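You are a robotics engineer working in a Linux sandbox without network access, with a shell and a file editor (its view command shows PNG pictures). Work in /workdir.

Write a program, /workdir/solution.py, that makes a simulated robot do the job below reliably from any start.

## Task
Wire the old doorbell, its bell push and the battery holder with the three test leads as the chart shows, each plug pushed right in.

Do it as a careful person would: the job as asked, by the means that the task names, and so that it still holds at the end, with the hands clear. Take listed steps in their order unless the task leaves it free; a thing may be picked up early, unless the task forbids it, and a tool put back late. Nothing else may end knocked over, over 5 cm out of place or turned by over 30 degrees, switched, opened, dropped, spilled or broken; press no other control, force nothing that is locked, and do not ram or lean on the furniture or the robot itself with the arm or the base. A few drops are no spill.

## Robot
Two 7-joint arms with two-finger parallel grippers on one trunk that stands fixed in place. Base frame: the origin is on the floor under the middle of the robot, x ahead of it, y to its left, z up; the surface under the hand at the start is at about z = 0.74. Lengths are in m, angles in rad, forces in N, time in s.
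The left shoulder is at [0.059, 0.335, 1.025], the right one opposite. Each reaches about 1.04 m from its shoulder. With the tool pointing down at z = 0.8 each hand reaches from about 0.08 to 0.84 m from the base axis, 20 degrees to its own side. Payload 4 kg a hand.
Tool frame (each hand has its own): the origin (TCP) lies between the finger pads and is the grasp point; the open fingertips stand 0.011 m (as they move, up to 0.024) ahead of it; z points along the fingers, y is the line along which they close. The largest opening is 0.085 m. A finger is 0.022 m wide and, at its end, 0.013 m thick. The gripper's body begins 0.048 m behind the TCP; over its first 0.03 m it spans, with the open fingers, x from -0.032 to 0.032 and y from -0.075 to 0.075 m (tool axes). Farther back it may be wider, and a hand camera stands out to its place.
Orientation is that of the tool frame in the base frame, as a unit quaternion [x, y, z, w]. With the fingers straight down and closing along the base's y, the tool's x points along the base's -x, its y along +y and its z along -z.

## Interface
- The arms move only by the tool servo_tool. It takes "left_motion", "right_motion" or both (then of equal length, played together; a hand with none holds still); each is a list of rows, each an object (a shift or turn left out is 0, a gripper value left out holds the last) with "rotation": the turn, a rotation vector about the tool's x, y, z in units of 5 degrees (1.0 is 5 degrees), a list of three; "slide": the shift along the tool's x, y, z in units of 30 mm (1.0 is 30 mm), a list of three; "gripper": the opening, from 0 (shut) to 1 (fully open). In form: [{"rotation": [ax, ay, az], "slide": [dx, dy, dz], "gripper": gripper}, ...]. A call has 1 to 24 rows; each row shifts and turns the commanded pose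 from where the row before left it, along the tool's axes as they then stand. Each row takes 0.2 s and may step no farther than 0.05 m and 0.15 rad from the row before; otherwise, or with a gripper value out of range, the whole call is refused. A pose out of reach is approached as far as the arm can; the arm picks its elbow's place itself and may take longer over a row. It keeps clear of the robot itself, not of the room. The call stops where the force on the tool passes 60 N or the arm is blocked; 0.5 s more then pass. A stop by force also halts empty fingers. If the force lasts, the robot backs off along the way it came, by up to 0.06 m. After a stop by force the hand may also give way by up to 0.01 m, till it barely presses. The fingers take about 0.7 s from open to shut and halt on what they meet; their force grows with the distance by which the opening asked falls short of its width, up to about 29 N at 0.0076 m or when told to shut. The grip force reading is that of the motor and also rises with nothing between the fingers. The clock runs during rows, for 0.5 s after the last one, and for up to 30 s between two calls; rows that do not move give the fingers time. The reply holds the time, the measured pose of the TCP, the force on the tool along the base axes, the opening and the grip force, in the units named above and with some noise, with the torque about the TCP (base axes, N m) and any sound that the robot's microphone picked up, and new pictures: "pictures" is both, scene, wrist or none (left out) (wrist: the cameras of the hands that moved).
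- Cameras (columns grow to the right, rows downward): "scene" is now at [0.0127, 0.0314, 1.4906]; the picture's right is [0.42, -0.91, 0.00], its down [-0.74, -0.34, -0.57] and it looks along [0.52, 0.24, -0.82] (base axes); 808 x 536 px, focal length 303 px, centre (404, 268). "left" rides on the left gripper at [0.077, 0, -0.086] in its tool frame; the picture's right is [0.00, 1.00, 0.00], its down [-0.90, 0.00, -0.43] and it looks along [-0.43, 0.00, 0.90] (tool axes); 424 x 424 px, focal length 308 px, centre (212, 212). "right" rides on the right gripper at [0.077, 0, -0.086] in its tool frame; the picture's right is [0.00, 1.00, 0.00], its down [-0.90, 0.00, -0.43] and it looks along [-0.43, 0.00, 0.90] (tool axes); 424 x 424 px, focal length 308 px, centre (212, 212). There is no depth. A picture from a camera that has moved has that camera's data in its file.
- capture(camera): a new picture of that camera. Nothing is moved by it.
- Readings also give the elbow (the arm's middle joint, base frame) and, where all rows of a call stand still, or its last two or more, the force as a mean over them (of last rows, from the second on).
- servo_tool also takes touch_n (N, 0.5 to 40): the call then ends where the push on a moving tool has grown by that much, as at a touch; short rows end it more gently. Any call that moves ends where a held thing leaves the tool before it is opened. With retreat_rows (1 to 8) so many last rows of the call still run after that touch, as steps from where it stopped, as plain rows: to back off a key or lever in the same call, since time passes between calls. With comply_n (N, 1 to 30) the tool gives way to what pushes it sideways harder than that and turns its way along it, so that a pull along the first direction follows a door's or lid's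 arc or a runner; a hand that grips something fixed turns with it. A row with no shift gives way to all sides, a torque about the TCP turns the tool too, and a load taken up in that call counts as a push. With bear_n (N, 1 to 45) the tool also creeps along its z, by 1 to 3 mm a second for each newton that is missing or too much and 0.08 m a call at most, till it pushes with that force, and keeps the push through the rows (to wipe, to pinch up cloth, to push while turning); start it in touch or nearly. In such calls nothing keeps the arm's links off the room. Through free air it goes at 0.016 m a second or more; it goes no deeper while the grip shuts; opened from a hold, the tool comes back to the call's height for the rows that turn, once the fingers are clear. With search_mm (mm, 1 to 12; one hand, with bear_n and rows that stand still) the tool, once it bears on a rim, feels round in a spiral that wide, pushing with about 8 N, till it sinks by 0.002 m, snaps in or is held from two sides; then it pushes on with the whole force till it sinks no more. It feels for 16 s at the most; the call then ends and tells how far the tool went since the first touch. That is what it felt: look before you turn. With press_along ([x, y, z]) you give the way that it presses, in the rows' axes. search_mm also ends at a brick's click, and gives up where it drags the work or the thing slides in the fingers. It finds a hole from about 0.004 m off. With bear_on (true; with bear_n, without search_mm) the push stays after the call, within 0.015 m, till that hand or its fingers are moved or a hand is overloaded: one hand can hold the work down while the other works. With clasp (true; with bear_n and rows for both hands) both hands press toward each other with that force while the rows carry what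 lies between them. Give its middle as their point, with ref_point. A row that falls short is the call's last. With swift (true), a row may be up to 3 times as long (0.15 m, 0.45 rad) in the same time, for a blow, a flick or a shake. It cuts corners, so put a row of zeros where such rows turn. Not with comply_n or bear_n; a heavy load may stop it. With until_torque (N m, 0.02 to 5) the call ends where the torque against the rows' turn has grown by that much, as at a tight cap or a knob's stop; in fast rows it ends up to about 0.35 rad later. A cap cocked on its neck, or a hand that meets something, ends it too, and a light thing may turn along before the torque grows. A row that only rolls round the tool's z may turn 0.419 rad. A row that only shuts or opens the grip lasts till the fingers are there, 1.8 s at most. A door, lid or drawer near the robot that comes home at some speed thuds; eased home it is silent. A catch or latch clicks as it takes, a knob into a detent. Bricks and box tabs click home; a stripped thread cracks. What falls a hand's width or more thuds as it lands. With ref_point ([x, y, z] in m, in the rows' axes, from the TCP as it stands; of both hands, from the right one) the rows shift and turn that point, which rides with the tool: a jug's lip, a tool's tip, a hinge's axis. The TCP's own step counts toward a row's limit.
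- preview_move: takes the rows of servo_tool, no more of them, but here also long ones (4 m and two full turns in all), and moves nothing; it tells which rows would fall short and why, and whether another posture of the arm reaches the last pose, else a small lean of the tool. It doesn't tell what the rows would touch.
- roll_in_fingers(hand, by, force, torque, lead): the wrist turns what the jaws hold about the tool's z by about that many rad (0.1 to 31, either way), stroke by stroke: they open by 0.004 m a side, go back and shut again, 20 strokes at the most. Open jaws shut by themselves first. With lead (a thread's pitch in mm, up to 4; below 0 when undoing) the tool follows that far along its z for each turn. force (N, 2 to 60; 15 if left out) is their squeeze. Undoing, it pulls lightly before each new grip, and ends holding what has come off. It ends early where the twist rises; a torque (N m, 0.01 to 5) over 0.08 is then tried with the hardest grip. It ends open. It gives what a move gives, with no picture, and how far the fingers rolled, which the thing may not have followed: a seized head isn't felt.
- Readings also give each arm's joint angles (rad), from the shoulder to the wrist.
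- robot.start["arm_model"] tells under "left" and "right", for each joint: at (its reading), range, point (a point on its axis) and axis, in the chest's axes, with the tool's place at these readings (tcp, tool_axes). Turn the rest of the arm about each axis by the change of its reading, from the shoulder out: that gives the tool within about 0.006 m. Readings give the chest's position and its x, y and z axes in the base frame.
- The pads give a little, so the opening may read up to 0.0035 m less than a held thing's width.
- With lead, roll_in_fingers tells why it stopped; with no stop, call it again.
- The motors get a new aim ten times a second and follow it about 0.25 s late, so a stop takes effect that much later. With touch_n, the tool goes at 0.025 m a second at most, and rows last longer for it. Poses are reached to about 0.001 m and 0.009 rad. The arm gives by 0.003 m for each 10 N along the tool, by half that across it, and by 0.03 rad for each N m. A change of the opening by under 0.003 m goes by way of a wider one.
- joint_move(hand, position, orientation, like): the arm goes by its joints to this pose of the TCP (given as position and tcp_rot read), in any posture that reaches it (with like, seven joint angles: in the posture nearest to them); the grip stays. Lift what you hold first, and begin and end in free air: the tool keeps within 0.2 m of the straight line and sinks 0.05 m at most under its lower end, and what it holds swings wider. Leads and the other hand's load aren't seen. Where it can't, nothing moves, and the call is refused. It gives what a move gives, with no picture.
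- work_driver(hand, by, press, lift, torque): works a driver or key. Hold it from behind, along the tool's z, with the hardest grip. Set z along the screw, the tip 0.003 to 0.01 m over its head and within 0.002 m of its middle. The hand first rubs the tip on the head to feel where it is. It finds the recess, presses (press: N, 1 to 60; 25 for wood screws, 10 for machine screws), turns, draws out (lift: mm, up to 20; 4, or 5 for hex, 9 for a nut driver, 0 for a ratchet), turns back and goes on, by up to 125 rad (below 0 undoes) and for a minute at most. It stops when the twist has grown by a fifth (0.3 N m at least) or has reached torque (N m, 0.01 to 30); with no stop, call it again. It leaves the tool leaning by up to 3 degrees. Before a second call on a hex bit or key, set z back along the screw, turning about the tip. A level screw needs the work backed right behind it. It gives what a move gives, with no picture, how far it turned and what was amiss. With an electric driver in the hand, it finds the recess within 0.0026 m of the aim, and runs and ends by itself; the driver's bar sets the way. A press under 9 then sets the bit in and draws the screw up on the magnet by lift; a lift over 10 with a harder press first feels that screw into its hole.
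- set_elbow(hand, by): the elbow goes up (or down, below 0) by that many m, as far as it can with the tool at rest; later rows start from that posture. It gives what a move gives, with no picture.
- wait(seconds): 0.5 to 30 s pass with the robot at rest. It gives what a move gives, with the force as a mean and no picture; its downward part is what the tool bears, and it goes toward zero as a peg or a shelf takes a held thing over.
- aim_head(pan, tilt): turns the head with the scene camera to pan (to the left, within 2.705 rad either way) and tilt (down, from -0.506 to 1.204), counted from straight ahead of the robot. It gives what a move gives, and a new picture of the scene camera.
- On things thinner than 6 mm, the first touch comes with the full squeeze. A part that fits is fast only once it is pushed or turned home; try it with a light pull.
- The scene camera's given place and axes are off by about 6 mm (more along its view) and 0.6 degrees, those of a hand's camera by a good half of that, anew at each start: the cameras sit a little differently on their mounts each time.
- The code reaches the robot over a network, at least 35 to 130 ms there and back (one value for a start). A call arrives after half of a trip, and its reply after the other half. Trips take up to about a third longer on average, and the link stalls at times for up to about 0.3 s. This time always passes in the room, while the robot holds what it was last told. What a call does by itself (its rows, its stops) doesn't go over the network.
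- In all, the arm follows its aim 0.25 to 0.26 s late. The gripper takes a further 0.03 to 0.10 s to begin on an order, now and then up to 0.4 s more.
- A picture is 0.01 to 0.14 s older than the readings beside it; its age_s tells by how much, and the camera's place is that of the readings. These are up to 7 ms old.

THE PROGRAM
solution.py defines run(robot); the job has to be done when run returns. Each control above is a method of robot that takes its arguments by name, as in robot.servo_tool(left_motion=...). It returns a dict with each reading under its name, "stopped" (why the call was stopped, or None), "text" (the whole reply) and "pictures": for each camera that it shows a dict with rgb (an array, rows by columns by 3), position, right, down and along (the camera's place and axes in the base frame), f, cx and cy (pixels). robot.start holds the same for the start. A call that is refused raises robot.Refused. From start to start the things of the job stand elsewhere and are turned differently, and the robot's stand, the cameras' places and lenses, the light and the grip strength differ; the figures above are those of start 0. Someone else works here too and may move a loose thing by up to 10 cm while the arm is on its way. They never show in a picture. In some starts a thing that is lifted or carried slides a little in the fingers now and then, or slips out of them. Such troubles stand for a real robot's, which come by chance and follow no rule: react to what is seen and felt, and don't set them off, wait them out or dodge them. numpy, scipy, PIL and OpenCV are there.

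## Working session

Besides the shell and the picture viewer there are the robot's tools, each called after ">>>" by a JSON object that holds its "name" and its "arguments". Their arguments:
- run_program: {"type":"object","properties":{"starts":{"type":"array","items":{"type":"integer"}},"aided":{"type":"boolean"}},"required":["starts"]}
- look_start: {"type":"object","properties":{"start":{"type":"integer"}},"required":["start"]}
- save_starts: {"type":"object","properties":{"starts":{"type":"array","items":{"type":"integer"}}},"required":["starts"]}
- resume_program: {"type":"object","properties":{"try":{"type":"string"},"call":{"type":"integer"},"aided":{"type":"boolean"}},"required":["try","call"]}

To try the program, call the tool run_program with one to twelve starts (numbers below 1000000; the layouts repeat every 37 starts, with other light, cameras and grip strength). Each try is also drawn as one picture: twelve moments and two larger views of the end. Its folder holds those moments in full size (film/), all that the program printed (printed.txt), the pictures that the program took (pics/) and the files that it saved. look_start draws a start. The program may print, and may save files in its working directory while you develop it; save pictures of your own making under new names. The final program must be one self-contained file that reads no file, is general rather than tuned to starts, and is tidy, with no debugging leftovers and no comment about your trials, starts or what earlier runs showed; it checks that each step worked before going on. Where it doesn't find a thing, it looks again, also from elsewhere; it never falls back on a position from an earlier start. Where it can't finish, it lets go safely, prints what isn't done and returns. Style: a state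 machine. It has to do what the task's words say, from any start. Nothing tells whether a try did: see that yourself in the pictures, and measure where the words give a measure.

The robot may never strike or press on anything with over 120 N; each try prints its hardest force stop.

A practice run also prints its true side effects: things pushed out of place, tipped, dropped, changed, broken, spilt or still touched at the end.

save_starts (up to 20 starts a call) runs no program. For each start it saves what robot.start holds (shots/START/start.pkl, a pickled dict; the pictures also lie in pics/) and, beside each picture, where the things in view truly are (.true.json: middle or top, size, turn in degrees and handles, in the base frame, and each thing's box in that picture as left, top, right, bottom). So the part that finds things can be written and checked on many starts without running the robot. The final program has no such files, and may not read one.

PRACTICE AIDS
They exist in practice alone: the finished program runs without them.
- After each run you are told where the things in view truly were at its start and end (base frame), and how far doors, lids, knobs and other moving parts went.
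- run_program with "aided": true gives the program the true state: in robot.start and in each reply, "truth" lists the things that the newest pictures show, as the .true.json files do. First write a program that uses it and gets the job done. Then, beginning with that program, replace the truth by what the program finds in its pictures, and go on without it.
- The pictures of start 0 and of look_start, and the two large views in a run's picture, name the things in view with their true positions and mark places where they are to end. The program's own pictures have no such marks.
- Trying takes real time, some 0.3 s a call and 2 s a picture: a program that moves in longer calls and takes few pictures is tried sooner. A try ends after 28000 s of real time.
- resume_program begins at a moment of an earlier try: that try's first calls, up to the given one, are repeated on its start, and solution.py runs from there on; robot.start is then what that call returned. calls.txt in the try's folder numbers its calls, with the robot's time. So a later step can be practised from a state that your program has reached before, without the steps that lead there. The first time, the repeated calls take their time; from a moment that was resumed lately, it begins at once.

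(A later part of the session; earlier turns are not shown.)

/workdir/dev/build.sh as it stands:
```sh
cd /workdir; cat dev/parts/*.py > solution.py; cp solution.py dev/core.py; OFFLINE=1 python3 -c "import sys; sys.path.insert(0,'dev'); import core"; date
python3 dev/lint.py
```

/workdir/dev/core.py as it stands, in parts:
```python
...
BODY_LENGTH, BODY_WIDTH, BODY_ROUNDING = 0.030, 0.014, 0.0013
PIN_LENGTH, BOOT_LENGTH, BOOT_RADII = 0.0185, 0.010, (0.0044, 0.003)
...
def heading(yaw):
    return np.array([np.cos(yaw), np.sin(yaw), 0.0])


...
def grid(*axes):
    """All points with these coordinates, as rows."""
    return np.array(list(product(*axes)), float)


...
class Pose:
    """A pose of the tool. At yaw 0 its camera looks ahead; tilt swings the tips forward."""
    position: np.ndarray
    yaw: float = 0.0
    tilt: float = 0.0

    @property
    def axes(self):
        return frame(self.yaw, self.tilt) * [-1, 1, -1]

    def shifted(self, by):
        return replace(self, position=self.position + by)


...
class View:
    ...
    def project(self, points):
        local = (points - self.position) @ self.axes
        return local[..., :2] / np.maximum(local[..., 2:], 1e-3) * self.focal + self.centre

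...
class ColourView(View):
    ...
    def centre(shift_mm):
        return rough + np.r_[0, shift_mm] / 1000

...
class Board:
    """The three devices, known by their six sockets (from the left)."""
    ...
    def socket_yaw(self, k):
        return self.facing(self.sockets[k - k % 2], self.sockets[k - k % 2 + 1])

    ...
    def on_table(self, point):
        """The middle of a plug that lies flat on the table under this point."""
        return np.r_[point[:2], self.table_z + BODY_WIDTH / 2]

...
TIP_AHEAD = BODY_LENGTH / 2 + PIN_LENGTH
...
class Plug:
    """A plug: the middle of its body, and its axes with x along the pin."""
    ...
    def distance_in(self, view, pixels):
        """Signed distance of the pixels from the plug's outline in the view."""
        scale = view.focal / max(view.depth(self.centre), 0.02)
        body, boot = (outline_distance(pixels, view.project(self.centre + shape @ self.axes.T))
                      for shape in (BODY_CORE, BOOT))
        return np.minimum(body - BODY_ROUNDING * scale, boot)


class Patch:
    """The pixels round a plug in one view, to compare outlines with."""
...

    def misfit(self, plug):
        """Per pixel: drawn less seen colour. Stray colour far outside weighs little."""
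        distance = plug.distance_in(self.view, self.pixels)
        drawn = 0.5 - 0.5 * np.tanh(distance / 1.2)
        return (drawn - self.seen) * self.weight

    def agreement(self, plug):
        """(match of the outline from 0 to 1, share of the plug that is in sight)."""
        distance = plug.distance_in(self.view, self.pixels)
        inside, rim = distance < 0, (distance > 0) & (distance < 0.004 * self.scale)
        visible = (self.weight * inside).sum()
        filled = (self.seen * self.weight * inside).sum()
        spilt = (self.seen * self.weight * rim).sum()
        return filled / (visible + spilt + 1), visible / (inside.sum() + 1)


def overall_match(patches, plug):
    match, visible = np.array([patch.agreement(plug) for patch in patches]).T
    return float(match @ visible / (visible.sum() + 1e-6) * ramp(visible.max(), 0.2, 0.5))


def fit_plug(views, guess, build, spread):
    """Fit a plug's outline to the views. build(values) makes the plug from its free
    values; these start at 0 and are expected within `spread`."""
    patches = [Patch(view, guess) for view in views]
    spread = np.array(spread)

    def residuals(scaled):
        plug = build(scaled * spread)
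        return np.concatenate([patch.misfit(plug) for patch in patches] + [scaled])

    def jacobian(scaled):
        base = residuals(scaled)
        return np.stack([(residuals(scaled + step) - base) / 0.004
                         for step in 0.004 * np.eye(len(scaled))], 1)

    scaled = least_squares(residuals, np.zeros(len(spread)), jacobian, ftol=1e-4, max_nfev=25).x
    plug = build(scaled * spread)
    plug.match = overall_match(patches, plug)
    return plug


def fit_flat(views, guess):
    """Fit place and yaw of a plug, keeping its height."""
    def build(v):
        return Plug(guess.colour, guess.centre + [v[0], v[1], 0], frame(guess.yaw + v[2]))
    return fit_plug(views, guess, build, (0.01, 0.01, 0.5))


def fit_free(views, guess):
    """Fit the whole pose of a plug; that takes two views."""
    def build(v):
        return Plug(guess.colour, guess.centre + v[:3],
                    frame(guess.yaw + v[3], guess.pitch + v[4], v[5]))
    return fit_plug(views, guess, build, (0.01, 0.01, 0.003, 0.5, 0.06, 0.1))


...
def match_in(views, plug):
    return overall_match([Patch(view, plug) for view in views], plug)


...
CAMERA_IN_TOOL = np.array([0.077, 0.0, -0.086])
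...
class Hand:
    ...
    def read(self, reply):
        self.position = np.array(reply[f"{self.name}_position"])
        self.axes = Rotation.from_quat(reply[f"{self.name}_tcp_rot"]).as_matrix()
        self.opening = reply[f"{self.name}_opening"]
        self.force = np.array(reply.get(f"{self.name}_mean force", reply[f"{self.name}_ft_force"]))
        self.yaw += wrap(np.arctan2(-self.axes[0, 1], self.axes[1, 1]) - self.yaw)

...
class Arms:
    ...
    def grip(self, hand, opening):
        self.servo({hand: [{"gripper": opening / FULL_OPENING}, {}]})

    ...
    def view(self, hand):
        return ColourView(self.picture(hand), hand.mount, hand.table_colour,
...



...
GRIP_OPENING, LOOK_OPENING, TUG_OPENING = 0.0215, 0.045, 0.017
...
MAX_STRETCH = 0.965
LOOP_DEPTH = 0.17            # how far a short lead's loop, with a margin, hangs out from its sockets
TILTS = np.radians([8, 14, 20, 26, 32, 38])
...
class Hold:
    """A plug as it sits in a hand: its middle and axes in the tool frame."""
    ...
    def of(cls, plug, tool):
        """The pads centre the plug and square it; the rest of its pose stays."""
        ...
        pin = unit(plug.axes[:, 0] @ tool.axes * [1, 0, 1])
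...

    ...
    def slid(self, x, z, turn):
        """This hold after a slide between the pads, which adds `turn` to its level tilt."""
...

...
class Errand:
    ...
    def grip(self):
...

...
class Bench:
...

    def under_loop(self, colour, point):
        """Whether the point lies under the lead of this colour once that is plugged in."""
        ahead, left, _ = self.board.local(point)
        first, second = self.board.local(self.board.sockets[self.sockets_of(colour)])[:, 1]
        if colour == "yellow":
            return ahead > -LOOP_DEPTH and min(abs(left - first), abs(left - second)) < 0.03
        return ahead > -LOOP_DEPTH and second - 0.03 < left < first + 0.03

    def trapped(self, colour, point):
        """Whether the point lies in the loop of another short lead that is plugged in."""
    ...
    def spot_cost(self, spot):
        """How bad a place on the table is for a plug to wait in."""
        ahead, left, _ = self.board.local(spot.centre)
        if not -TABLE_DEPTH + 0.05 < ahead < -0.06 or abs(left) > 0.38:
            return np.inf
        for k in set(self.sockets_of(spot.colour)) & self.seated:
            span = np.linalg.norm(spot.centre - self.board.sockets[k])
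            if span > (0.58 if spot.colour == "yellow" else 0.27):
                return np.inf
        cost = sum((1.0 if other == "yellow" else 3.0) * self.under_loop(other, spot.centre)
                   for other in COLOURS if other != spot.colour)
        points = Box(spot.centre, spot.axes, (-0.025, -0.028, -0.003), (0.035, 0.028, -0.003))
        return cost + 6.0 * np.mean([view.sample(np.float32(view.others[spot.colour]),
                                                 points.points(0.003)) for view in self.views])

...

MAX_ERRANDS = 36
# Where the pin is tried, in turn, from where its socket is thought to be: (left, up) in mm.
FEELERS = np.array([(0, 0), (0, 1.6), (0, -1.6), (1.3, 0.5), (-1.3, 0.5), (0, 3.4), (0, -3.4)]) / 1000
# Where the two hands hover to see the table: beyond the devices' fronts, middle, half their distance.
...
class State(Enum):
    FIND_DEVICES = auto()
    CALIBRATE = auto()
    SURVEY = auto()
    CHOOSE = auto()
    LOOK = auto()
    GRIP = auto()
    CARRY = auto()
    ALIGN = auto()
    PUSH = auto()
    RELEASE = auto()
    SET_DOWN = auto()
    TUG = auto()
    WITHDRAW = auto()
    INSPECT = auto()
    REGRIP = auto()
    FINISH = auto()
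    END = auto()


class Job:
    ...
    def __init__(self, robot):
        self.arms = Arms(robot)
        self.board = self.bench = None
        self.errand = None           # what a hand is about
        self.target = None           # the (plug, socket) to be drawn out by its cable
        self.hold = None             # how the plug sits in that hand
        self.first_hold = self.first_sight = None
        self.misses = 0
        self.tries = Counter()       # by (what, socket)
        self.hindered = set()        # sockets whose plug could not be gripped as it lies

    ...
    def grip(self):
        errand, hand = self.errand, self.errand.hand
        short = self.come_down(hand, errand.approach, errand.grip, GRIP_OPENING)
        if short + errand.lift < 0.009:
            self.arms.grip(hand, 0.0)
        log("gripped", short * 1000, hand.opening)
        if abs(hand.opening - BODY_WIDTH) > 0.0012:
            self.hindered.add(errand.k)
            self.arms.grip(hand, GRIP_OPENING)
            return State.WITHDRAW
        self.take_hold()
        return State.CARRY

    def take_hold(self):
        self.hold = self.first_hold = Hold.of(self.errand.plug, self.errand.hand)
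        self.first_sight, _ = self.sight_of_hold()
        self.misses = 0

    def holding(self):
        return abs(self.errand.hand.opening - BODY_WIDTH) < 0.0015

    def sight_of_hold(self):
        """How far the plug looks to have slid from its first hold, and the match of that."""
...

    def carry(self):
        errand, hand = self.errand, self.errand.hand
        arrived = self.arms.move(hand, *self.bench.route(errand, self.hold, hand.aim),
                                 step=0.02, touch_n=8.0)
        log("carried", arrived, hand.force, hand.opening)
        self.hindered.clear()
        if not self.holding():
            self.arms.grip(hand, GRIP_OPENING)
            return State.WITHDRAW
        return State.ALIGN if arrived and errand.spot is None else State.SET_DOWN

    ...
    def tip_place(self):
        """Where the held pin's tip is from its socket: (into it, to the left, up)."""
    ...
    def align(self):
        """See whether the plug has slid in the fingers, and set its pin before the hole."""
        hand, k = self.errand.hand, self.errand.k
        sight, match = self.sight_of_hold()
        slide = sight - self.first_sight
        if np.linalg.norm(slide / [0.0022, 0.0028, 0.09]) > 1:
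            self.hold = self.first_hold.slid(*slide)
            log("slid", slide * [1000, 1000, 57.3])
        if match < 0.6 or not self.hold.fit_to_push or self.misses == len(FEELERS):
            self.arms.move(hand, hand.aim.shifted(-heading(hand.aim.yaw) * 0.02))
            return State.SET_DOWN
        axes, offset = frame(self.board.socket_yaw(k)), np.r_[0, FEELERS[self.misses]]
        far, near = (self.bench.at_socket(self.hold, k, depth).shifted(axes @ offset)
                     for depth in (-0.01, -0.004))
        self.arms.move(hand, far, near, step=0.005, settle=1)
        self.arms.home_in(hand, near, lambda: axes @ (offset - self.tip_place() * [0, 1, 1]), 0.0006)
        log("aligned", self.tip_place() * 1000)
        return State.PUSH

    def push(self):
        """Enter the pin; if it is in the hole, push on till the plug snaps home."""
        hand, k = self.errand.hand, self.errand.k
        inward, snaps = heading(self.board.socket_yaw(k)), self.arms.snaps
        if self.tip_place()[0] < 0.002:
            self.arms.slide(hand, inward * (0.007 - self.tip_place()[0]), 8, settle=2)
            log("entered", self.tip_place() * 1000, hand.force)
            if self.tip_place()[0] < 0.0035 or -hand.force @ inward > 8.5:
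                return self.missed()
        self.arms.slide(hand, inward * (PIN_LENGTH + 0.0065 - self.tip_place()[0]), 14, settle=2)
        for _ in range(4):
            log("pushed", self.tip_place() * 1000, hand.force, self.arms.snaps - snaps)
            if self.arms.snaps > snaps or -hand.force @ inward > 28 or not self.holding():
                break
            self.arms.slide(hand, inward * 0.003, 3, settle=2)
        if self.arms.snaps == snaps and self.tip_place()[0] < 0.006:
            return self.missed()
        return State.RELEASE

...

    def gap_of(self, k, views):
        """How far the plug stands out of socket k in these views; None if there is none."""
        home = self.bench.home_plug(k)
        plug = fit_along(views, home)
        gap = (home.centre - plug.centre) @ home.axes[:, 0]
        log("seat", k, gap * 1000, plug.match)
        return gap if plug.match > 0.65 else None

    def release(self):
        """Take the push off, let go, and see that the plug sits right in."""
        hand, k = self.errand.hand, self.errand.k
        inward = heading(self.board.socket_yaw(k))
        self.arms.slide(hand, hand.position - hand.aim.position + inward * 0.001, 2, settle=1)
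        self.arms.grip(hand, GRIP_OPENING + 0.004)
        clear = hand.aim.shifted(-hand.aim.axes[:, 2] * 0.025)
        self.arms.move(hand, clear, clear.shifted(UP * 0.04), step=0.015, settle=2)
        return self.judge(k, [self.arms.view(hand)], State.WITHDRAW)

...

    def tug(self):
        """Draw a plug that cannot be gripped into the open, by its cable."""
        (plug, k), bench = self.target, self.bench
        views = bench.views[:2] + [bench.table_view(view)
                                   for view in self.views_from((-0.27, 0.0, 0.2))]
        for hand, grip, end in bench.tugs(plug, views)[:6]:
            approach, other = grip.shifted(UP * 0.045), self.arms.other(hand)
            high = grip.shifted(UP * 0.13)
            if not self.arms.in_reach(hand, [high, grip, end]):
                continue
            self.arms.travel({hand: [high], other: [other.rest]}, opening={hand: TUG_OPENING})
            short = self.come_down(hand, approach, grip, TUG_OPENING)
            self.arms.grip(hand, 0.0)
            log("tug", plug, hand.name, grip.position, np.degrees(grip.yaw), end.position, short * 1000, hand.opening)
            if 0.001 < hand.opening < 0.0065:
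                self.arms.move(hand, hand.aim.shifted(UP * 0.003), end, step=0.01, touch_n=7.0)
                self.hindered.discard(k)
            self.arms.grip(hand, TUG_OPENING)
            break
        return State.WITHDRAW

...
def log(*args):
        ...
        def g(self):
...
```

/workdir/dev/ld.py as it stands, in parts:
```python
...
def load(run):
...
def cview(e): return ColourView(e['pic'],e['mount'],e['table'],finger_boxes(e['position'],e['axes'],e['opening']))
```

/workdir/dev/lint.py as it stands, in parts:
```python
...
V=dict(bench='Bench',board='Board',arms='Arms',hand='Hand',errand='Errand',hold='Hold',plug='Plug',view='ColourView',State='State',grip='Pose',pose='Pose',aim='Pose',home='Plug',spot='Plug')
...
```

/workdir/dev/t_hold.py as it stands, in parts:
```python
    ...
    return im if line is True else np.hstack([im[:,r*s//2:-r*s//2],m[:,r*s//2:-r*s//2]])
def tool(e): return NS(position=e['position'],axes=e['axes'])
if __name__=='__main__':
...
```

View /workdir/view/a.png

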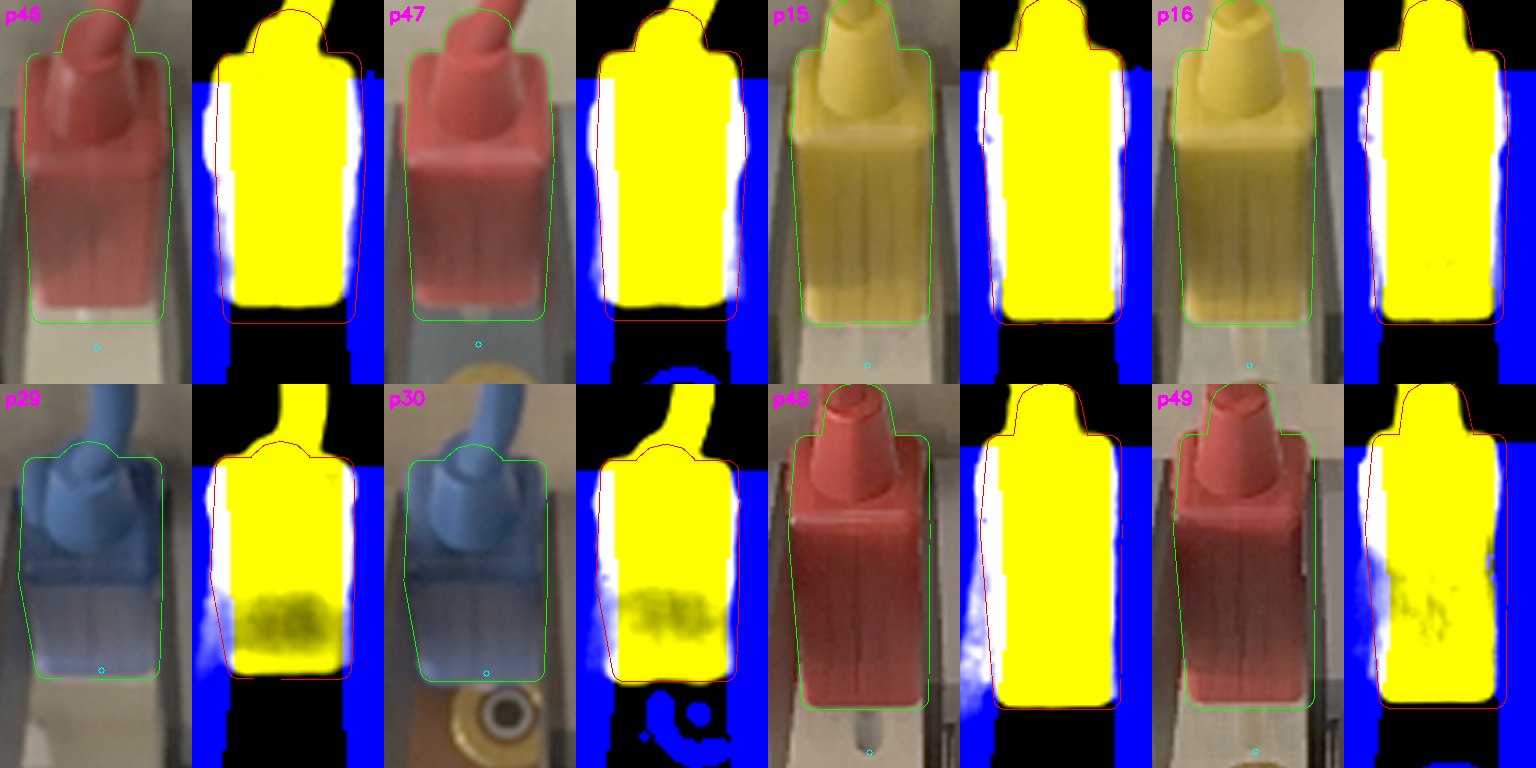

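```bash
cd /workdir/dev/parts && python3 - <<'E'
p='30_plugs.py';s=open(p).read()
s=s.replace('''    def misfit(self, plug):
        """Per pixel: drawn less seen colour. Stray colour far outside weighs little."""
        distance = plug.distance_in(self.view, self.pixels)
''','''    def misfit(self, plug, blur=0.0):
        """Per pixel: drawn less seen colour, where colour runs `blur` pixels over the outline."""
        distance = plug.distance_in(self.view, self.pixels) - blur
''')
s=s.replace('''    def agreement(self, plug):
        """(match of the outline from 0 to 1, share of the plug that is in sight)."""
        distance = plug.distance_in(self.view, self.pixels)
''','''    def agreement(self, plug, blur):
        """(match of the outline from 0 to 1, share of the plug that is in sight)."""
        distance = plug.distance_in(self.view, self.pixels) - blur
''')
s=s.replace('''def overall_match(patches, plug):
    match, visible = np.array([patch.agreement(plug) for patch in patches]).T''','''def overall_match(patches, plug, blur=0.4):
    match, visible = np.array([patch.agreement(plug, blur) for patch in patches]).T''')
a=s.index('def fit_plug(');b=s.index('def fit_flat')
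s=s[:a]+'''def fit_plug(views, guess, build, spread, blur=0.15):
    """Fit a plug's outline to the views. build(values) makes the plug from its free values;
    these start at 0 and are expected within `spread`, as the colour's run is within `blur`."""
    patches = [Patch(view, guess) for view in views]
    spread = np.array([*spread, blur])

    def residuals(scaled):
        *values, run = scaled * spread
        plug = build(np.array(values))
        return np.concatenate([patch.misfit(plug, run) for patch in patches] + [scaled])

    def jacobian(scaled):
        base = residuals(scaled)
        return np.stack([(residuals(scaled + step) - base) / 0.004
                         for step in 0.004 * np.eye(len(scaled))], 1)

    *values, run = spread * least_squares(residuals, np.zeros(len(spread)), jacobian,
                                          ftol=1e-4, max_nfev=25).x
    plug = build(np.array(values))
    plug.match = overall_match(patches, plug, np.clip(run, -0.5, 1.0))
    return plug


'''+s[b:]
s=s.replace("(0.01, 0.01, 0.003, 0.5, 0.06, 0.1))","(0.01, 0.01, 0.003, 0.5, 0.06, 0.1), blur=0.5)")
open(p,'w').write(s)

p='45_plan.py';s=open(p).read()
s=s.replace('''    @property
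    def level_tilt(self):''','''    def as_seen(self, view, tool):
        """(the hold that the hand's own camera shows, how well it matches).

        That one view fixes the plug's front and rear edge, but not its distance,
        so the least slide is taken that explains the two edges.
        """
        def plug_after(slide):
            return self.slid(*slide[:3]).plug(tool)

        def edges(plug):
            corners = np.array([(BODY_LENGTH, 0, BODY_WIDTH), (-BODY_LENGTH, 0, -BODY_WIDTH)]) / 2
            return view.project(plug.centre + corners @ plug.axes.T)[:, 1]

        def build(v):
            plug = plug_after(start + v[:3])
            return replace(plug, centre=plug.centre + tool.axes[:, 1] * v[3])

        start = max(grid(np.arange(-3, 4) * 0.004, (0, 0.006), (0, -0.25, 0.25)),
                    key=lambda slide: match_in([view], plug_after(slide))
                    - 3 * np.linalg.norm(slide * [1, 1, 0.02]))
        seen = fit_plug([view], plug_after(start), build, (0.003, 0.003, 0.08, 0.0005), blur=0.001)
        log("sight", edges(seen) - edges(self.plug(tool)), seen.match)
        if np.abs(edges(seen) - edges(self.plug(tool))).max() < 2.0:
            return self, seen.match
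        spread = np.array([0.003, 0.003, 0.05])
        slide = spread * least_squares(
            lambda v: np.r_[(edges(plug_after(v * spread)) - edges(seen)) / 0.8, v], np.zeros(3)).x
        log("slid", slide * [1000, 1000, 57.3])
        return self.slid(*slide), seen.match

    @property
    def level_tilt(self):''')
s=s.replace('''    def under_loop(self, colour, point):''','''    def under_loop(self, colour, point, margin=0.03):''')
s=s.replace('''        if colour == "yellow":
            return ahead > -LOOP_DEPTH and min(abs(left - first), abs(left - second)) < 0.03
        return ahead > -LOOP_DEPTH and second - 0.03 < left < first + 0.03''','''        if colour == "yellow":
            across = min(abs(left - first), abs(left - second))
        else:
            across = max(left - first, second - left)
        return max(across, -ahead - LOOP_DEPTH) < margin''')
s=s.replace("LOOP_DEPTH = 0.17            # how far a short lead's loop, with a margin, hangs out from its sockets","LOOP_DEPTH = 0.14            # how far a short lead's loop hangs out from its sockets")
s=s.replace("self.under_loop(other, spot.centre)","self.under_loop(other, spot.centre, 0.048)")
open(p,'w').write(s)

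p='50_job.py';s=open(p).read()
s=s.replace("        self.first_hold = self.first_sight = None\n","")
a=s.index('    def take_hold');b=s.index('    def carry')
s=s[:a]+'''    def take_hold(self):
        self.hold, self.misses = Hold.of(self.errand.plug, self.errand.hand), 0

    def holding(self):
        return abs(self.errand.hand.opening - BODY_WIDTH) < 0.0015

'''+s[b:]
a=s.index('        sight, match = self.sight_of_hold()');b=s.index('        if match < 0.6 or not self.hold')
s=s[:a]+'''        self.hold, match = self.hold.as_seen(self.arms.view(hand), hand)
'''+s[b:]
s=s.replace('''        log("aligned", self.tip_place() * 1000)
        return State.PUSH''','''        log("aligned", self.tip_place() * 1000)
        return State.ENTER''')
a=s.index('    def push(self)');b=s.index('    def gap_of')
s=s[:a]+'''    def enter(self):
        """Feel the pin into the hole; if it meets the rim, draw back for another try."""
        hand, k = self.errand.hand, self.errand.k
        inward = heading(self.board.socket_yaw(k))
        self.arms.slide(hand, inward * (0.012 - self.tip_place()[0]), 14, touch_n=10.0)
        depth = self.tip_place()[0]
        log("entered", self.tip_place() * 1000, hand.force)
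        if depth > 0.007:
            return State.PUSH
        if abs(depth) > 0.0015:
            self.hold = self.hold.felt(depth)
        self.misses += 1
        self.arms.slide(hand, -inward * 0.012, 3, settle=1)
        return State.ALIGN if self.holding() else State.DROPPED

    def push(self):
        """Push on till the plug snaps home, giving way to what presses it sideways."""
        hand, k = self.errand.hand, self.errand.k
        inward, snaps = heading(self.board.socket_yaw(k)), self.arms.snaps
        step = max(PIN_LENGTH + 0.0045 - self.tip_place()[0], 0.004)
        for _ in range(7):
            sideways = hand.force - inward * (hand.force @ inward)
            self.arms.slide(hand, inward * step + sideways / ARM_STIFFNESS,
                            2 + int(step / 0.0013), settle=2)
            log("pushed", self.tip_place() * 1000, hand.force, self.arms.snaps - snaps)
            if self.arms.snaps > snaps or -hand.force @ inward > 28 or not self.holding():
                break
            step = 0.0025
        return State.RELEASE

'''+s[b:]
s=s.replace("    PUSH = auto()\n","    ENTER = auto()\n    PUSH = auto()\n")
s=s.replace("    TUG = auto()\n","    DROPPED = auto()\n    TUG = auto()\n")
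s=s.replace('''        if not self.holding():
            self.arms.grip(hand, GRIP_OPENING)
            return State.WITHDRAW
        return State.ALIGN if arrived''','''        if not self.holding():
            return State.DROPPED
        return State.ALIGN if arrived''')
s=s.replace('''        if not self.holding():
            self.arms.grip(hand, GRIP_OPENING)
            return State.WITHDRAW
        self.take_hold()''','''        if not self.holding():
            return State.DROPPED
        self.take_hold()''')
s=s.replace('''        if abs(hand.opening - BODY_WIDTH) > 0.0012:
            self.hindered.add(errand.k)
            self.arms.grip(hand, GRIP_OPENING)
            return State.WITHDRAW''','''        if not self.holding():
            self.hindered.add(errand.k)
            return State.DROPPED''')
s=s.replace('''    def tug(self):''','''    def dropped(self):
        """The fingers do not hold the plug as they should: open them, whatever they hold."""
        self.arms.grip(self.errand.hand, GRIP_OPENING + 0.004)
        return State.WITHDRAW

    def tug(self):''')
s=s.replace("MAX_ERRANDS = 36\n","MAX_ERRANDS = 36\nARM_STIFFNESS = 4000         # N per m, on the stiff side\n")
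s=s.replace('''        self.arms.slide(hand, hand.position - hand.aim.position + inward * 0.001, 2, settle=1)''','''        self.arms.slide(hand, hand.position - hand.aim.position + inward * 0.001, 2, settle=1)''')
open(p,'w').write(s)
p='45_plan.py';s=open(p).read()
s=s.replace('''    @property
    def level_tilt(self):''','''    def felt(self, short):
        """The hold if the pin's tip proves to be that far short, along the camera's line of sight."""
        sight = self.centre + self.axes[:, 0] * TIP_AHEAD - CAMERA_IN_TOOL
        return replace(self, centre=self.centre - sight * short / (sight @ self.axes[:, 0]))

    @property
    def level_tilt(self):''')
open(p,'w').write(s)
E
cd /workdir; sh dev/build.sh; cd dev; cat > t_y.py <<'E'
from ld import *
from t_hold import tool
import core,time
out=[]
core.log=lambda *a: out.append(' '.join(map(core._fmt,a)))
for run in ('014_start13','014_start3','014_start22'):
    L=load(run)
    for i,e in enumerate(L):
        if e['state']=='ALIGN': Hold(*e['hold']).as_seen(cview(e),tool(e))
        if e['state']=='LOOK' and L[i-1]['state']=='LOOK':
            B=Board(e['sockets']); V=[cview(x) for x in (L[i-1],e,L[i-3],L[i-2])]
            p=min((Plug(*q) for q in e['loose']),key=lambda q:np.linalg.norm(q.centre[:2]-e['position'][:2]))
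            p=replace(p,centre=B.on_table(p.centre)); f=fit_flat(V,p); g=fit_free(V,f); g2=fit_free(V[:2],f)
            out.append('\n p%d %s m%.2f | dz%.1f p%.0f m%.2f | dz%.1f p%.0f'%(i+1,p.colour[0],f.match,(g.centre[2]-f.centre[2])*1e3,np.degrees(g.pitch),g.match,(g2.centre[2]-f.centre[2])*1e3,np.degrees(g2.pitch)))
print(' '.join(out))
E
python3 t_y.py
```

```text
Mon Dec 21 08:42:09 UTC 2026
unused: []
unused members: []

 p14 y m0.86 | dz-1.4 p5 m0.86 | dz-1.1 p5 sight [-0.9 -1.1] 0.9385 
 p21 y m0.86 | dz-0.1 p2 m0.85 | dz0.2 p3 sight [0.9094 -0.2812] 0.9315 
 p28 b m0.91 | dz0.5 p2 m0.91 | dz-0.1 p5 
 p33 b m0.90 | dz1.1 p1 m0.90 | dz0.1 p3 
 p38 r m0.89 | dz0.9 p3 m0.89 | dz-0.2 p4 sight [-1.3 -1.0] 0.9321 
 p45 r m0.85 | dz2.5 p-2 m0.87 | dz0.1 p1 sight [-3.2 -0.4] 0.9278 slid [-0.4 1.7 2.2] sight [-3.9 -2.0] 0.9341 slid [0.2 1.7 1.6] 
 p55 b m0.90 | dz0.7 p1 m0.90 | dz0.3 p3 sight [0.6633 0.6666] 0.9317 
 p62 b m0.88 | dz0.2 p4 m0.89 | dz-1.1 p7 sight [-0.1009 -0.4746] 0.9265 
 p14 y m0.85 | dz-0.8 p6 m0.86 | dz-0.2 p5 sight [1.2 -0.4] 0.9123 
 p21 y m0.85 | dz-0.5 p5 m0.85 | dz-1.2 p6 sight [2.3 0.0] 0.9295 slid [0.7 -1.6 -1.6] 
 p28 b m0.90 | dz-0.1 p4 m0.89 | dz-2.2 p3 sight [0.6 -2.2] 0.8747 slid [0.9 -0.7 -2.0] 
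 p35 b m0.88 | dz2.3 p1 m0.90 | dz1.8 p1 
 p40 b m0.91 | dz-0.1 p3 m0.91 | dz0.7 p4 sight [0.011 0.0574] 0.9301 
 p47 r m0.90 | dz0.1 p2 m0.90 | dz-0.4 p5 sight [-1.0 -1.4] 0.924 
 p54 r m0.88 | dz0.1 p5 m0.89 | dz-0.3 p5 sight [0.2312 -0.7648] 0.9413 
 p14 y m0.86 | dz-1.2 p6 m0.87 | dz-0.7 p7 sight [0.8209 -0.5826] 0.9287 
 p21 y m0.87 | dz1.0 p4 m0.87 | dz0.9 p5 sight [2.3 2.0] 0.9252 slid [-0.5902 -0.7384 -0.2822] 
 p28 b m0.90 | dz0.7 p3 m0.90 | dz1.5 p5 
 p33 r m0.91 | dz1.0 p4 m0.91 | dz0.7 p5 sight [0.6053 0.1314] 0.9275 
 p40 r m0.88 | dz0.0 p4 m0.88 | dz-1.6 p9 sight [0.3 1.0] 0.9201 
 p47 b m0.90 | dz0.3 p1 m0.91 | dz-0.6 p4 sight [0.0639 -0.4326] 0.9338 
 p54 b m0.91 | dz0.3 p4 m0.91 | dz1.1 p5 sight [1.6 0.6] 0.9329
```

```bash
cd /workdir && ls && ls dev dev/parts runs && wc -l dev/parts/* solution.py
```

```text
dev
pics
runs
shots
solution.py
start0
view
dev:
ba1.py
boards.py
build.sh
col.py
core.py
lay.py
ld.py
lib0.py
lint.py
m1.py
mont.py
parts
sheet.py
show.py
summ.py
t_dim.py
t_hold.py
t_plan.py
t_plug.py
t_ring.py
t_x.py
t_y.py

dev/parts:
00_head.py
10_view.py
20_sockets.py
30_plugs.py
40_arms.py
45_plan.py
50_job.py
90_debug.py

runs:
002_start1
004_start3
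005_start3
006_start3
007_start3
008_start3
009_start0
009_start14
009_start16
009_start18
009_start19
009_start21
009_start23
009_start29
009_start30
009_start33
009_start5
009_start8
010_start3
011_start3
012_start3
013_start13
013_start20
013_start22
013_start3
014_start13
014_start20
014_start22
014_start3
   134 dev/parts/00_head.py
    81 dev/parts/10_view.py
   153 dev/parts/20_sockets.py
   270 dev/parts/30_plugs.py
   184 dev/parts/40_arms.py
   354 dev/parts/45_plan.py
   402 dev/parts/50_job.py
    78 dev/parts/90_debug.py
  1656 solution.py
  3312 total
```

```bash
cd /workdir && cat dev/parts/00_head.py dev/parts/10_view.py dev/parts/20_sockets.py
```

```text
"""Wire the doorbell test circuit: three leads, six banana plugs, six sockets.

The hand cameras find the sockets and are calibrated on them. Then one plug at
a time is found, gripped from above, measured in the fingers and pushed in until
it snaps home. `Job` at the end of the file is the state machine.
"""
from collections import Counter
from copy import copy
from dataclasses import dataclass, replace
from enum import Enum, auto
from itertools import combinations, islice, product

import cv2
import numpy as np
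from scipy import ndimage
from scipy.optimize import least_squares, minimize
from scipy.spatial.transform import Rotation

# Sizes of the things, in m.
TABLE_Z = 0.74
SOCKET_HEIGHT = 0.036
SOCKET_SPACING = 0.054
RING_RADII = (0.0025, 0.0045, 0.0075)    # hole, inner and outer edge of the brass
DEVICE_SIZE = (0.075, 0.100, 0.063)      # depth, width, height
BODY_LENGTH, BODY_WIDTH, BODY_ROUNDING = 0.030, 0.014, 0.0013
PIN_LENGTH, BOOT_LENGTH, BOOT_RADII = 0.0185, 0.010, (0.0044, 0.003)
CABLE_RADIUS = 0.0022
FULL_OPENING = 0.085
TABLE_DEPTH = 0.29                       # from the devices' fronts to the near edge

COLOURS = ("red", "blue", "yellow")
TERMINALS = ("bell push A", "bell push B", "battery +", "battery -", "bell C", "bell D")
# The chart: the colour of the lead at each of the terminals above.
CHART = ("yellow", "red", "red", "blue", "blue", "yellow")

UP = np.array([0.0, 0.0, 1.0])


# ---------------------------------------------------------------- geometry

def heading(yaw):
    return np.array([np.cos(yaw), np.sin(yaw), 0.0])


def bearing(vector):
    return np.arctan2(vector[1], vector[0])


def unit(vector):
    return vector / (np.linalg.norm(vector) + 1e-12)


def wrap(angle):
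    return (angle + np.pi) % (2 * np.pi) - np.pi


def frame(yaw, pitch=0.0, roll=0.0):
    """Axes with x at this yaw, raised by pitch, and rolled about x."""
    return Rotation.from_euler("ZYX", [yaw, -pitch, roll]).as_matrix()


def grid(*axes):
    """All points with these coordinates, as rows."""
    return np.array(list(product(*axes)), float)


def outline_distance(pixels, corners):
    """Signed distance of pixels from the convex hull of corners; below 0 inside."""
    start = corners[cv2.convexHull(corners.astype(np.float32), returnPoints=False).ravel()]
    edge = np.roll(start, -1, axis=0) - start
    dx, dy = pixels[:, :1] - start[:, 0], pixels[:, 1:] - start[:, 1]
    along = np.clip((dx * edge[:, 0] + dy * edge[:, 1]) / ((edge ** 2).sum(1) + 1e-12), 0, 1)
    distance = np.sqrt(((dx - along * edge[:, 0]) ** 2 + (dy - along * edge[:, 1]) ** 2).min(1))
    inside = (edge[:, 0] * dy - edge[:, 1] * dx >= 0).all(1)
    return np.where(inside, -distance, distance)


@dataclass
class Box:
    """A box from corner `low` to corner `high`, in the given origin and axes."""
    origin: np.ndarray
    axes: np.ndarray
    low: tuple
    high: tuple

    def points(self, step=1.0):
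        ticks = [np.linspace(a, b, 2 + int(abs(b - a) / step)) for a, b in zip(self.low, self.high)]
        return self.origin + np.stack(np.meshgrid(*ticks), -1).reshape(-1, 3) @ self.axes.T

    def distance(self, points):
        """Signed distance of the points from the box; below 0 inside."""
        local = (points - self.origin) @ self.axes
        out = np.maximum(np.minimum(self.low, self.high) - local,
                         local - np.maximum(self.low, self.high))
        return np.linalg.norm(np.maximum(out, 0), axis=-1) + np.minimum(out.max(-1), 0)


@dataclass
class Pose:
    """A pose of the tool. At yaw 0 its camera looks ahead; tilt swings the tips forward."""
    position: np.ndarray
    yaw: float = 0.0
    tilt: float = 0.0

    @property
    def axes(self):
        return frame(self.yaw, self.tilt) * [-1, 1, -1]

    def shifted(self, by):
        return replace(self, position=self.position + by)


def tip_reach(opening):
    """How far the fingertips stand ahead of the TCP at this opening."""
    return np.sqrt(0.0575 ** 2 - (opening / 2 - 0.0055) ** 2) - 0.0335


def finger_boxes(position, axes, opening):
    tip, half = tip_reach(opening), opening / 2
    return [Box(position, axes, (-0.011, side * half, tip - 0.0375),
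                (0.011, side * (half + 0.0135), tip)) for side in (1, -1)]


def hand_boxes(pose, opening):
    """Fingers, knuckles, links, palm and camera."""
    tip, half = tip_reach(opening), opening / 2
    parts = [((-0.014, -half - 0.022, tip - 0.048), (0.014, half + 0.022, tip - 0.038)),
             ((-0.018, -half - 0.036, tip - 0.070), (0.018, half + 0.036, tip - 0.046)),
             ((-0.020, -0.068, -0.085), (0.020, 0.068, -0.050)),
             ((-0.037, -0.043, -0.140), (0.037, 0.043, -0.060)),
             ((0.060, -0.020, -0.115), (0.100, 0.020, -0.075))]
    return (finger_boxes(pose.position, pose.axes, opening)
            + [Box(pose.position, pose.axes, low, high) for low, high in parts])


# ---------------------------------------------------------------- pictures

class View:
    """A picture with its camera; `mount` corrects the camera's place and turn."""

    def __init__(self, picture, mount=np.zeros(6)):
        self.picture = picture
        self.rgb = picture["rgb"]
        self.focal = picture["f"]
        self.centre = np.array([picture["cx"], picture["cy"]]) - 0.5
        left, _, right = np.linalg.svd(
            np.array([picture["right"], picture["down"], picture["along"]]).T)
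        given = left @ right
        self.position = picture["position"] + given @ mount[:3]
        self.axes = given @ Rotation.from_rotvec(mount[3:]).as_matrix()

    def depth(self, points):
        return (points - self.position) @ self.axes[:, 2]

    def project(self, points):
        local = (points - self.position) @ self.axes
        return local[..., :2] / np.maximum(local[..., 2:], 1e-3) * self.focal + self.centre

    def on_level(self, pixels, z):
        """Where the rays through the pixels come down to the height z."""
        flat = (np.asarray(pixels) - self.centre) / self.focal
        rays = np.concatenate([flat, np.ones_like(flat[..., :1])], -1) @ self.axes.T
        return self.position + rays * (z - self.position[2]) / np.minimum(rays[..., 2:], -1e-3)

    def sample(self, image, points, outside=0.0):
        """The image's values at the points (an array of rows, or a grid of them)."""
        pixels = np.moveaxis(self.project(points)[..., ::-1], -1, 0)
        if image.ndim == 2:
            return ndimage.map_coordinates(image, pixels, order=1, cval=outside)
        return np.stack([ndimage.map_coordinates(image[..., k], pixels, order=1, cval=outside)
                         for k in range(image.shape[2])], -1)

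    def covered(self, shapes, margin=0):
        """Mask of the pixels covered by convex shapes, each given by its corners."""
        mask = np.zeros(self.rgb.shape[:2], np.uint8)
        for corners in shapes:
            if self.depth(corners).min() > 0.01:
                hull = cv2.convexHull(np.round(self.project(corners)).astype(np.int32))
                cv2.fillConvexPoly(mask, hull, 1)
        return cv2.dilate(mask, np.ones((2 * margin + 1,) * 2, np.uint8)) > 0


def ramp(value, low, high):
    return np.clip((value - low) / (high - low), 0, 1)


class ColourView(View):
    """A view split into the leads' colours, judged against the table's colour."""

    def __init__(self, picture, mount, table_colour, fingers):
        super().__init__(picture, mount)
        self.relative = (self.rgb.astype(np.float32) + 4) / (table_colour + 4).astype(np.float32)
        smooth = cv2.GaussianBlur(self.relative, (0, 0), 0.6)
        reddish = np.log(smooth[..., 0] / smooth[..., 1])
        bluish = np.log(smooth[..., 2] / smooth[..., 1])
        lit = ramp(smooth.max(2), 0.22, 0.34)
        self.masks = {
            "red": ramp(reddish + 0.8 * np.minimum(bluish, 0.1), 0.25, 0.6) * lit,
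            "blue": ramp(0.7 * bluish - 0.45 * reddish, 0.27, 0.48) * lit,
            "yellow": ramp(-bluish - 1.2 * np.maximum(reddish - 0.15, 0), 0.3, 0.68) * lit}
        self.hidden = self.covered([box.points() for box in fingers], 2) | (lit < 0.5)
        self.others = {colour: ndimage.binary_dilation(
            sum(mask for name, mask in self.masks.items() if name != colour) > 0.4)
            for colour in COLOURS}

    def trusted(self, colour):
        """Weight of each pixel as evidence for or against this colour."""
        return 1.0 - (self.others[colour] | self.hidden)

    def without(self, boxes):
        """This view with what the boxes cover taken as unseen."""
        view, cover = copy(self), self.covered([box.points() for box in boxes], 1)
        view.hidden = self.hidden | cover
        view.masks = {colour: mask * ~cover for colour, mask in self.masks.items()}
        return view

# ---------------------------------------------------------------- sockets

RING_STEP = 0.00075


def ring_cues(view):
    """Two images in which a socket stands out: brassiness and brightness."""
    rgb = view.rgb.astype(np.float32)
    rgb *= 128 / np.median(rgb[:rgb.shape[0] // 2].reshape(-1, 3), axis=0)
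    return rgb @ np.float32([-0.3, 1.3, -1]), rgb.mean(2)


def ring_scores(view, xs, ys):
    """How much each place (x, y) at socket height looks like a ring facing the robot."""
    ticks = np.arange(-14, 15) * RING_STEP
    radius = np.hypot(*np.meshgrid(ticks, ticks))
    hole, inner, outer = RING_RADII
    brass = cv2.GaussianBlur(np.float32((radius > inner) & (radius < outer)), (0, 0), 1.2)
    dark = cv2.GaussianBlur(np.float32(radius > hole), (0, 0), 1.5)[9:-9, 9:-9]
    span = np.concatenate([ys[0] + ticks[:14], ys, ys[-1] + ticks[15:]])
    y, z = np.meshgrid(span, TABLE_Z + SOCKET_HEIGHT + ticks)
    brassy, bright = ring_cues(view)
    scores = []
    for x in xs:
        face = np.stack([np.full_like(y, x), y, z], -1)
        ring = cv2.matchTemplate(view.sample(brassy, face), brass, cv2.TM_CCOEFF_NORMED)[0]
        middle = view.sample(bright, face[9:-9, 9:-9])
        centre = cv2.matchTemplate(middle, dark, cv2.TM_CCOEFF_NORMED)[0]
        scores.append(np.maximum(ring, 0) * (0.6 + 0.4 * np.clip(centre, 0, 1)))
    return np.array(scores)


def socket_pairs(view):
    """Middles of the socket pairs in a view, each with a score."""
    xs, ys = np.arange(0.45, 0.92, 0.0015), np.arange(-0.6, 0.6, RING_STEP)
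    single = ndimage.maximum_filter(ring_scores(view, xs, ys), (5, 5))
    half = round(SOCKET_SPACING / 2 / RING_STEP)
    pair = np.minimum(np.roll(single, half, 1), np.roll(single, -half, 1))
    pair = ndimage.gaussian_filter(pair, 1.0)
    peaks = np.argwhere((pair == ndimage.maximum_filter(pair, (21, 41))) & (pair > 0.48))
    return [(np.array([xs[i], ys[j], TABLE_Z + SOCKET_HEIGHT]), pair[i, j]) for i, j in peaks]


def device_row(pairs):
    """The middles of the best three evenly spaced pairs in a row, from the left; or None."""
    best, best_score = None, 0.0
    for triple in combinations(sorted(pairs, key=lambda pair: -pair[0][1]), 3):
        left, middle, right = (pair[0] for pair in triple)
        width = left - right
        score = sum(pair[1] for pair in triple)
        if (0.24 < width[1] < 0.56 and abs(width[0]) < 0.3 * width[1]
                and np.linalg.norm((left + right) / 2 - middle) < 0.035 and score > best_score):
            best, best_score = np.array([left, middle, right]), score
    return best


def ring_pixel(view, guess, leeway):
    """The pixel of the centre of the socket ring near `guess`, or None."""
    xs = guess[0] + np.arange(-leeway, leeway, 0.001)
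    ys = guess[1] + np.arange(-leeway, leeway, RING_STEP)
    scores = ring_scores(view, xs, ys)
    i, j = np.unravel_index(scores.argmax(), scores.shape)
    if scores[i, j] < 0.5:
        return None
    rough = np.array([xs[i], ys[j], TABLE_Z + SOCKET_HEIGHT])
    ticks = np.arange(-27, 28) / 3000
    disc = grid([0.0], ticks, ticks)
    disc = disc[np.linalg.norm(disc, axis=1) < ticks[-1]]
    band = (np.linalg.norm(disc, axis=1) * 3000 + 0.5).astype(int)
    image = cv2.GaussianBlur(view.rgb.astype(np.float32), (0, 0), 0.6)

    def centre(shift_mm):
        return rough + np.r_[0, shift_mm] / 1000

    def asymmetry(shift_mm):
        values = view.sample(image, centre(shift_mm) + disc)
        means = np.stack([np.bincount(band, v) for v in values.T], 1) / np.bincount(band)[:, None]
        return np.abs(values - means[band]).mean()

    shift = minimize(asymmetry, [0, 0], method="Nelder-Mead", options={
        "initial_simplex": [[0, 0], [0.6, 0], [0, 0.6]], "xatol": 0.01, "fatol": 1.0}).x
    return view.project(centre(shift)) if np.linalg.norm(shift) < 2.5 else None


def adjust(sightings, sockets):
    """Fit the six sockets and both camera mounts to (hand, picture, socket, pixel) sightings.

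    Gives the sockets, the mounts by hand and each sighting's error in pixels.
    """
    def unpack(values):
        return values[12:].reshape(6, 3), {"left": values[:6], "right": values[6:12]}

    def errors(values):
        places, mounts = unpack(values)
        return np.array([View(picture, mounts[hand]).project(places[k]) - pixel
                         for hand, picture, k, pixel in sightings])

    def residuals(values):
        places, _ = unpack(values)
        return np.concatenate([
            errors(values).ravel() / 0.15,
            values[:12] / np.tile([0.008] * 3 + [0.015] * 3, 2),
            (places[:, 2] - places[:, 2].mean()) / 0.0003,
            (places[:, 2] - TABLE_Z - SOCKET_HEIGHT) / 0.002,
            (np.linalg.norm(places[::2] - places[1::2], axis=1) - SOCKET_SPACING) / 0.0003,
            (places - sockets).ravel() / 0.05])

    values = np.concatenate([np.zeros(12), sockets.ravel()])
    for loss in ("soft_l1", "cauchy"):
        values = least_squares(residuals, values, loss=loss, f_scale=2.0, x_scale=0.001).x
    return *unpack(values), np.linalg.norm(errors(values), axis=1)


class Board:
    """The three devices, known by their six sockets (from the left)."""

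    def __init__(self, sockets):
        self.sockets = sockets
        self.table_z = sockets[:, 2].mean() - SOCKET_HEIGHT
        self.origin = np.r_[sockets[:, :2].mean(0), self.table_z]
        self.yaw = self.facing(sockets[0], sockets[-1])
        self.axes = frame(self.yaw)
        depth, width, height = DEVICE_SIZE
        self.boxes = []
        for left, right in zip(sockets[::2], sockets[1::2]):
            foot = np.r_[(left + right)[:2] / 2, self.table_z]
            axes = frame(self.facing(left, right))
            self.boxes += [
                Box(foot, axes, (0, -width / 2, 0), (depth, width / 2, height)),
                Box(foot, axes, (0.012, -0.036, 0), (depth, 0.036, 0.098)),        # button, gong
                Box(foot, axes, (0.024, -0.072, 0), (0.050, 0.072, 0.006))]        # screw tabs
        self.housings = self.boxes[::3] + self.boxes[1::3]
        self.boxes.append(Box(self.origin, self.axes, (0.09, -0.5, 0), (0.4, 0.5, 0.3)))  # the chart

    @staticmethod
    def facing(left, right):
        return np.arctan2(right[0] - left[0], left[1] - right[1])

    def socket_yaw(self, k):
        return self.facing(self.sockets[k - k % 2], self.sockets[k - k % 2 + 1])

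    def local(self, points):
        """Points as (beyond the devices' fronts, left of the middle, above the table)."""
        return (points - self.origin) @ self.axes

    def place(self, ahead, left, height):
        return self.origin + self.axes @ [ahead, left, height]


    def on_table(self, point):
        """The middle of a plug that lies flat on the table under this point."""
        return np.r_[point[:2], self.table_z + BODY_WIDTH / 2]
```

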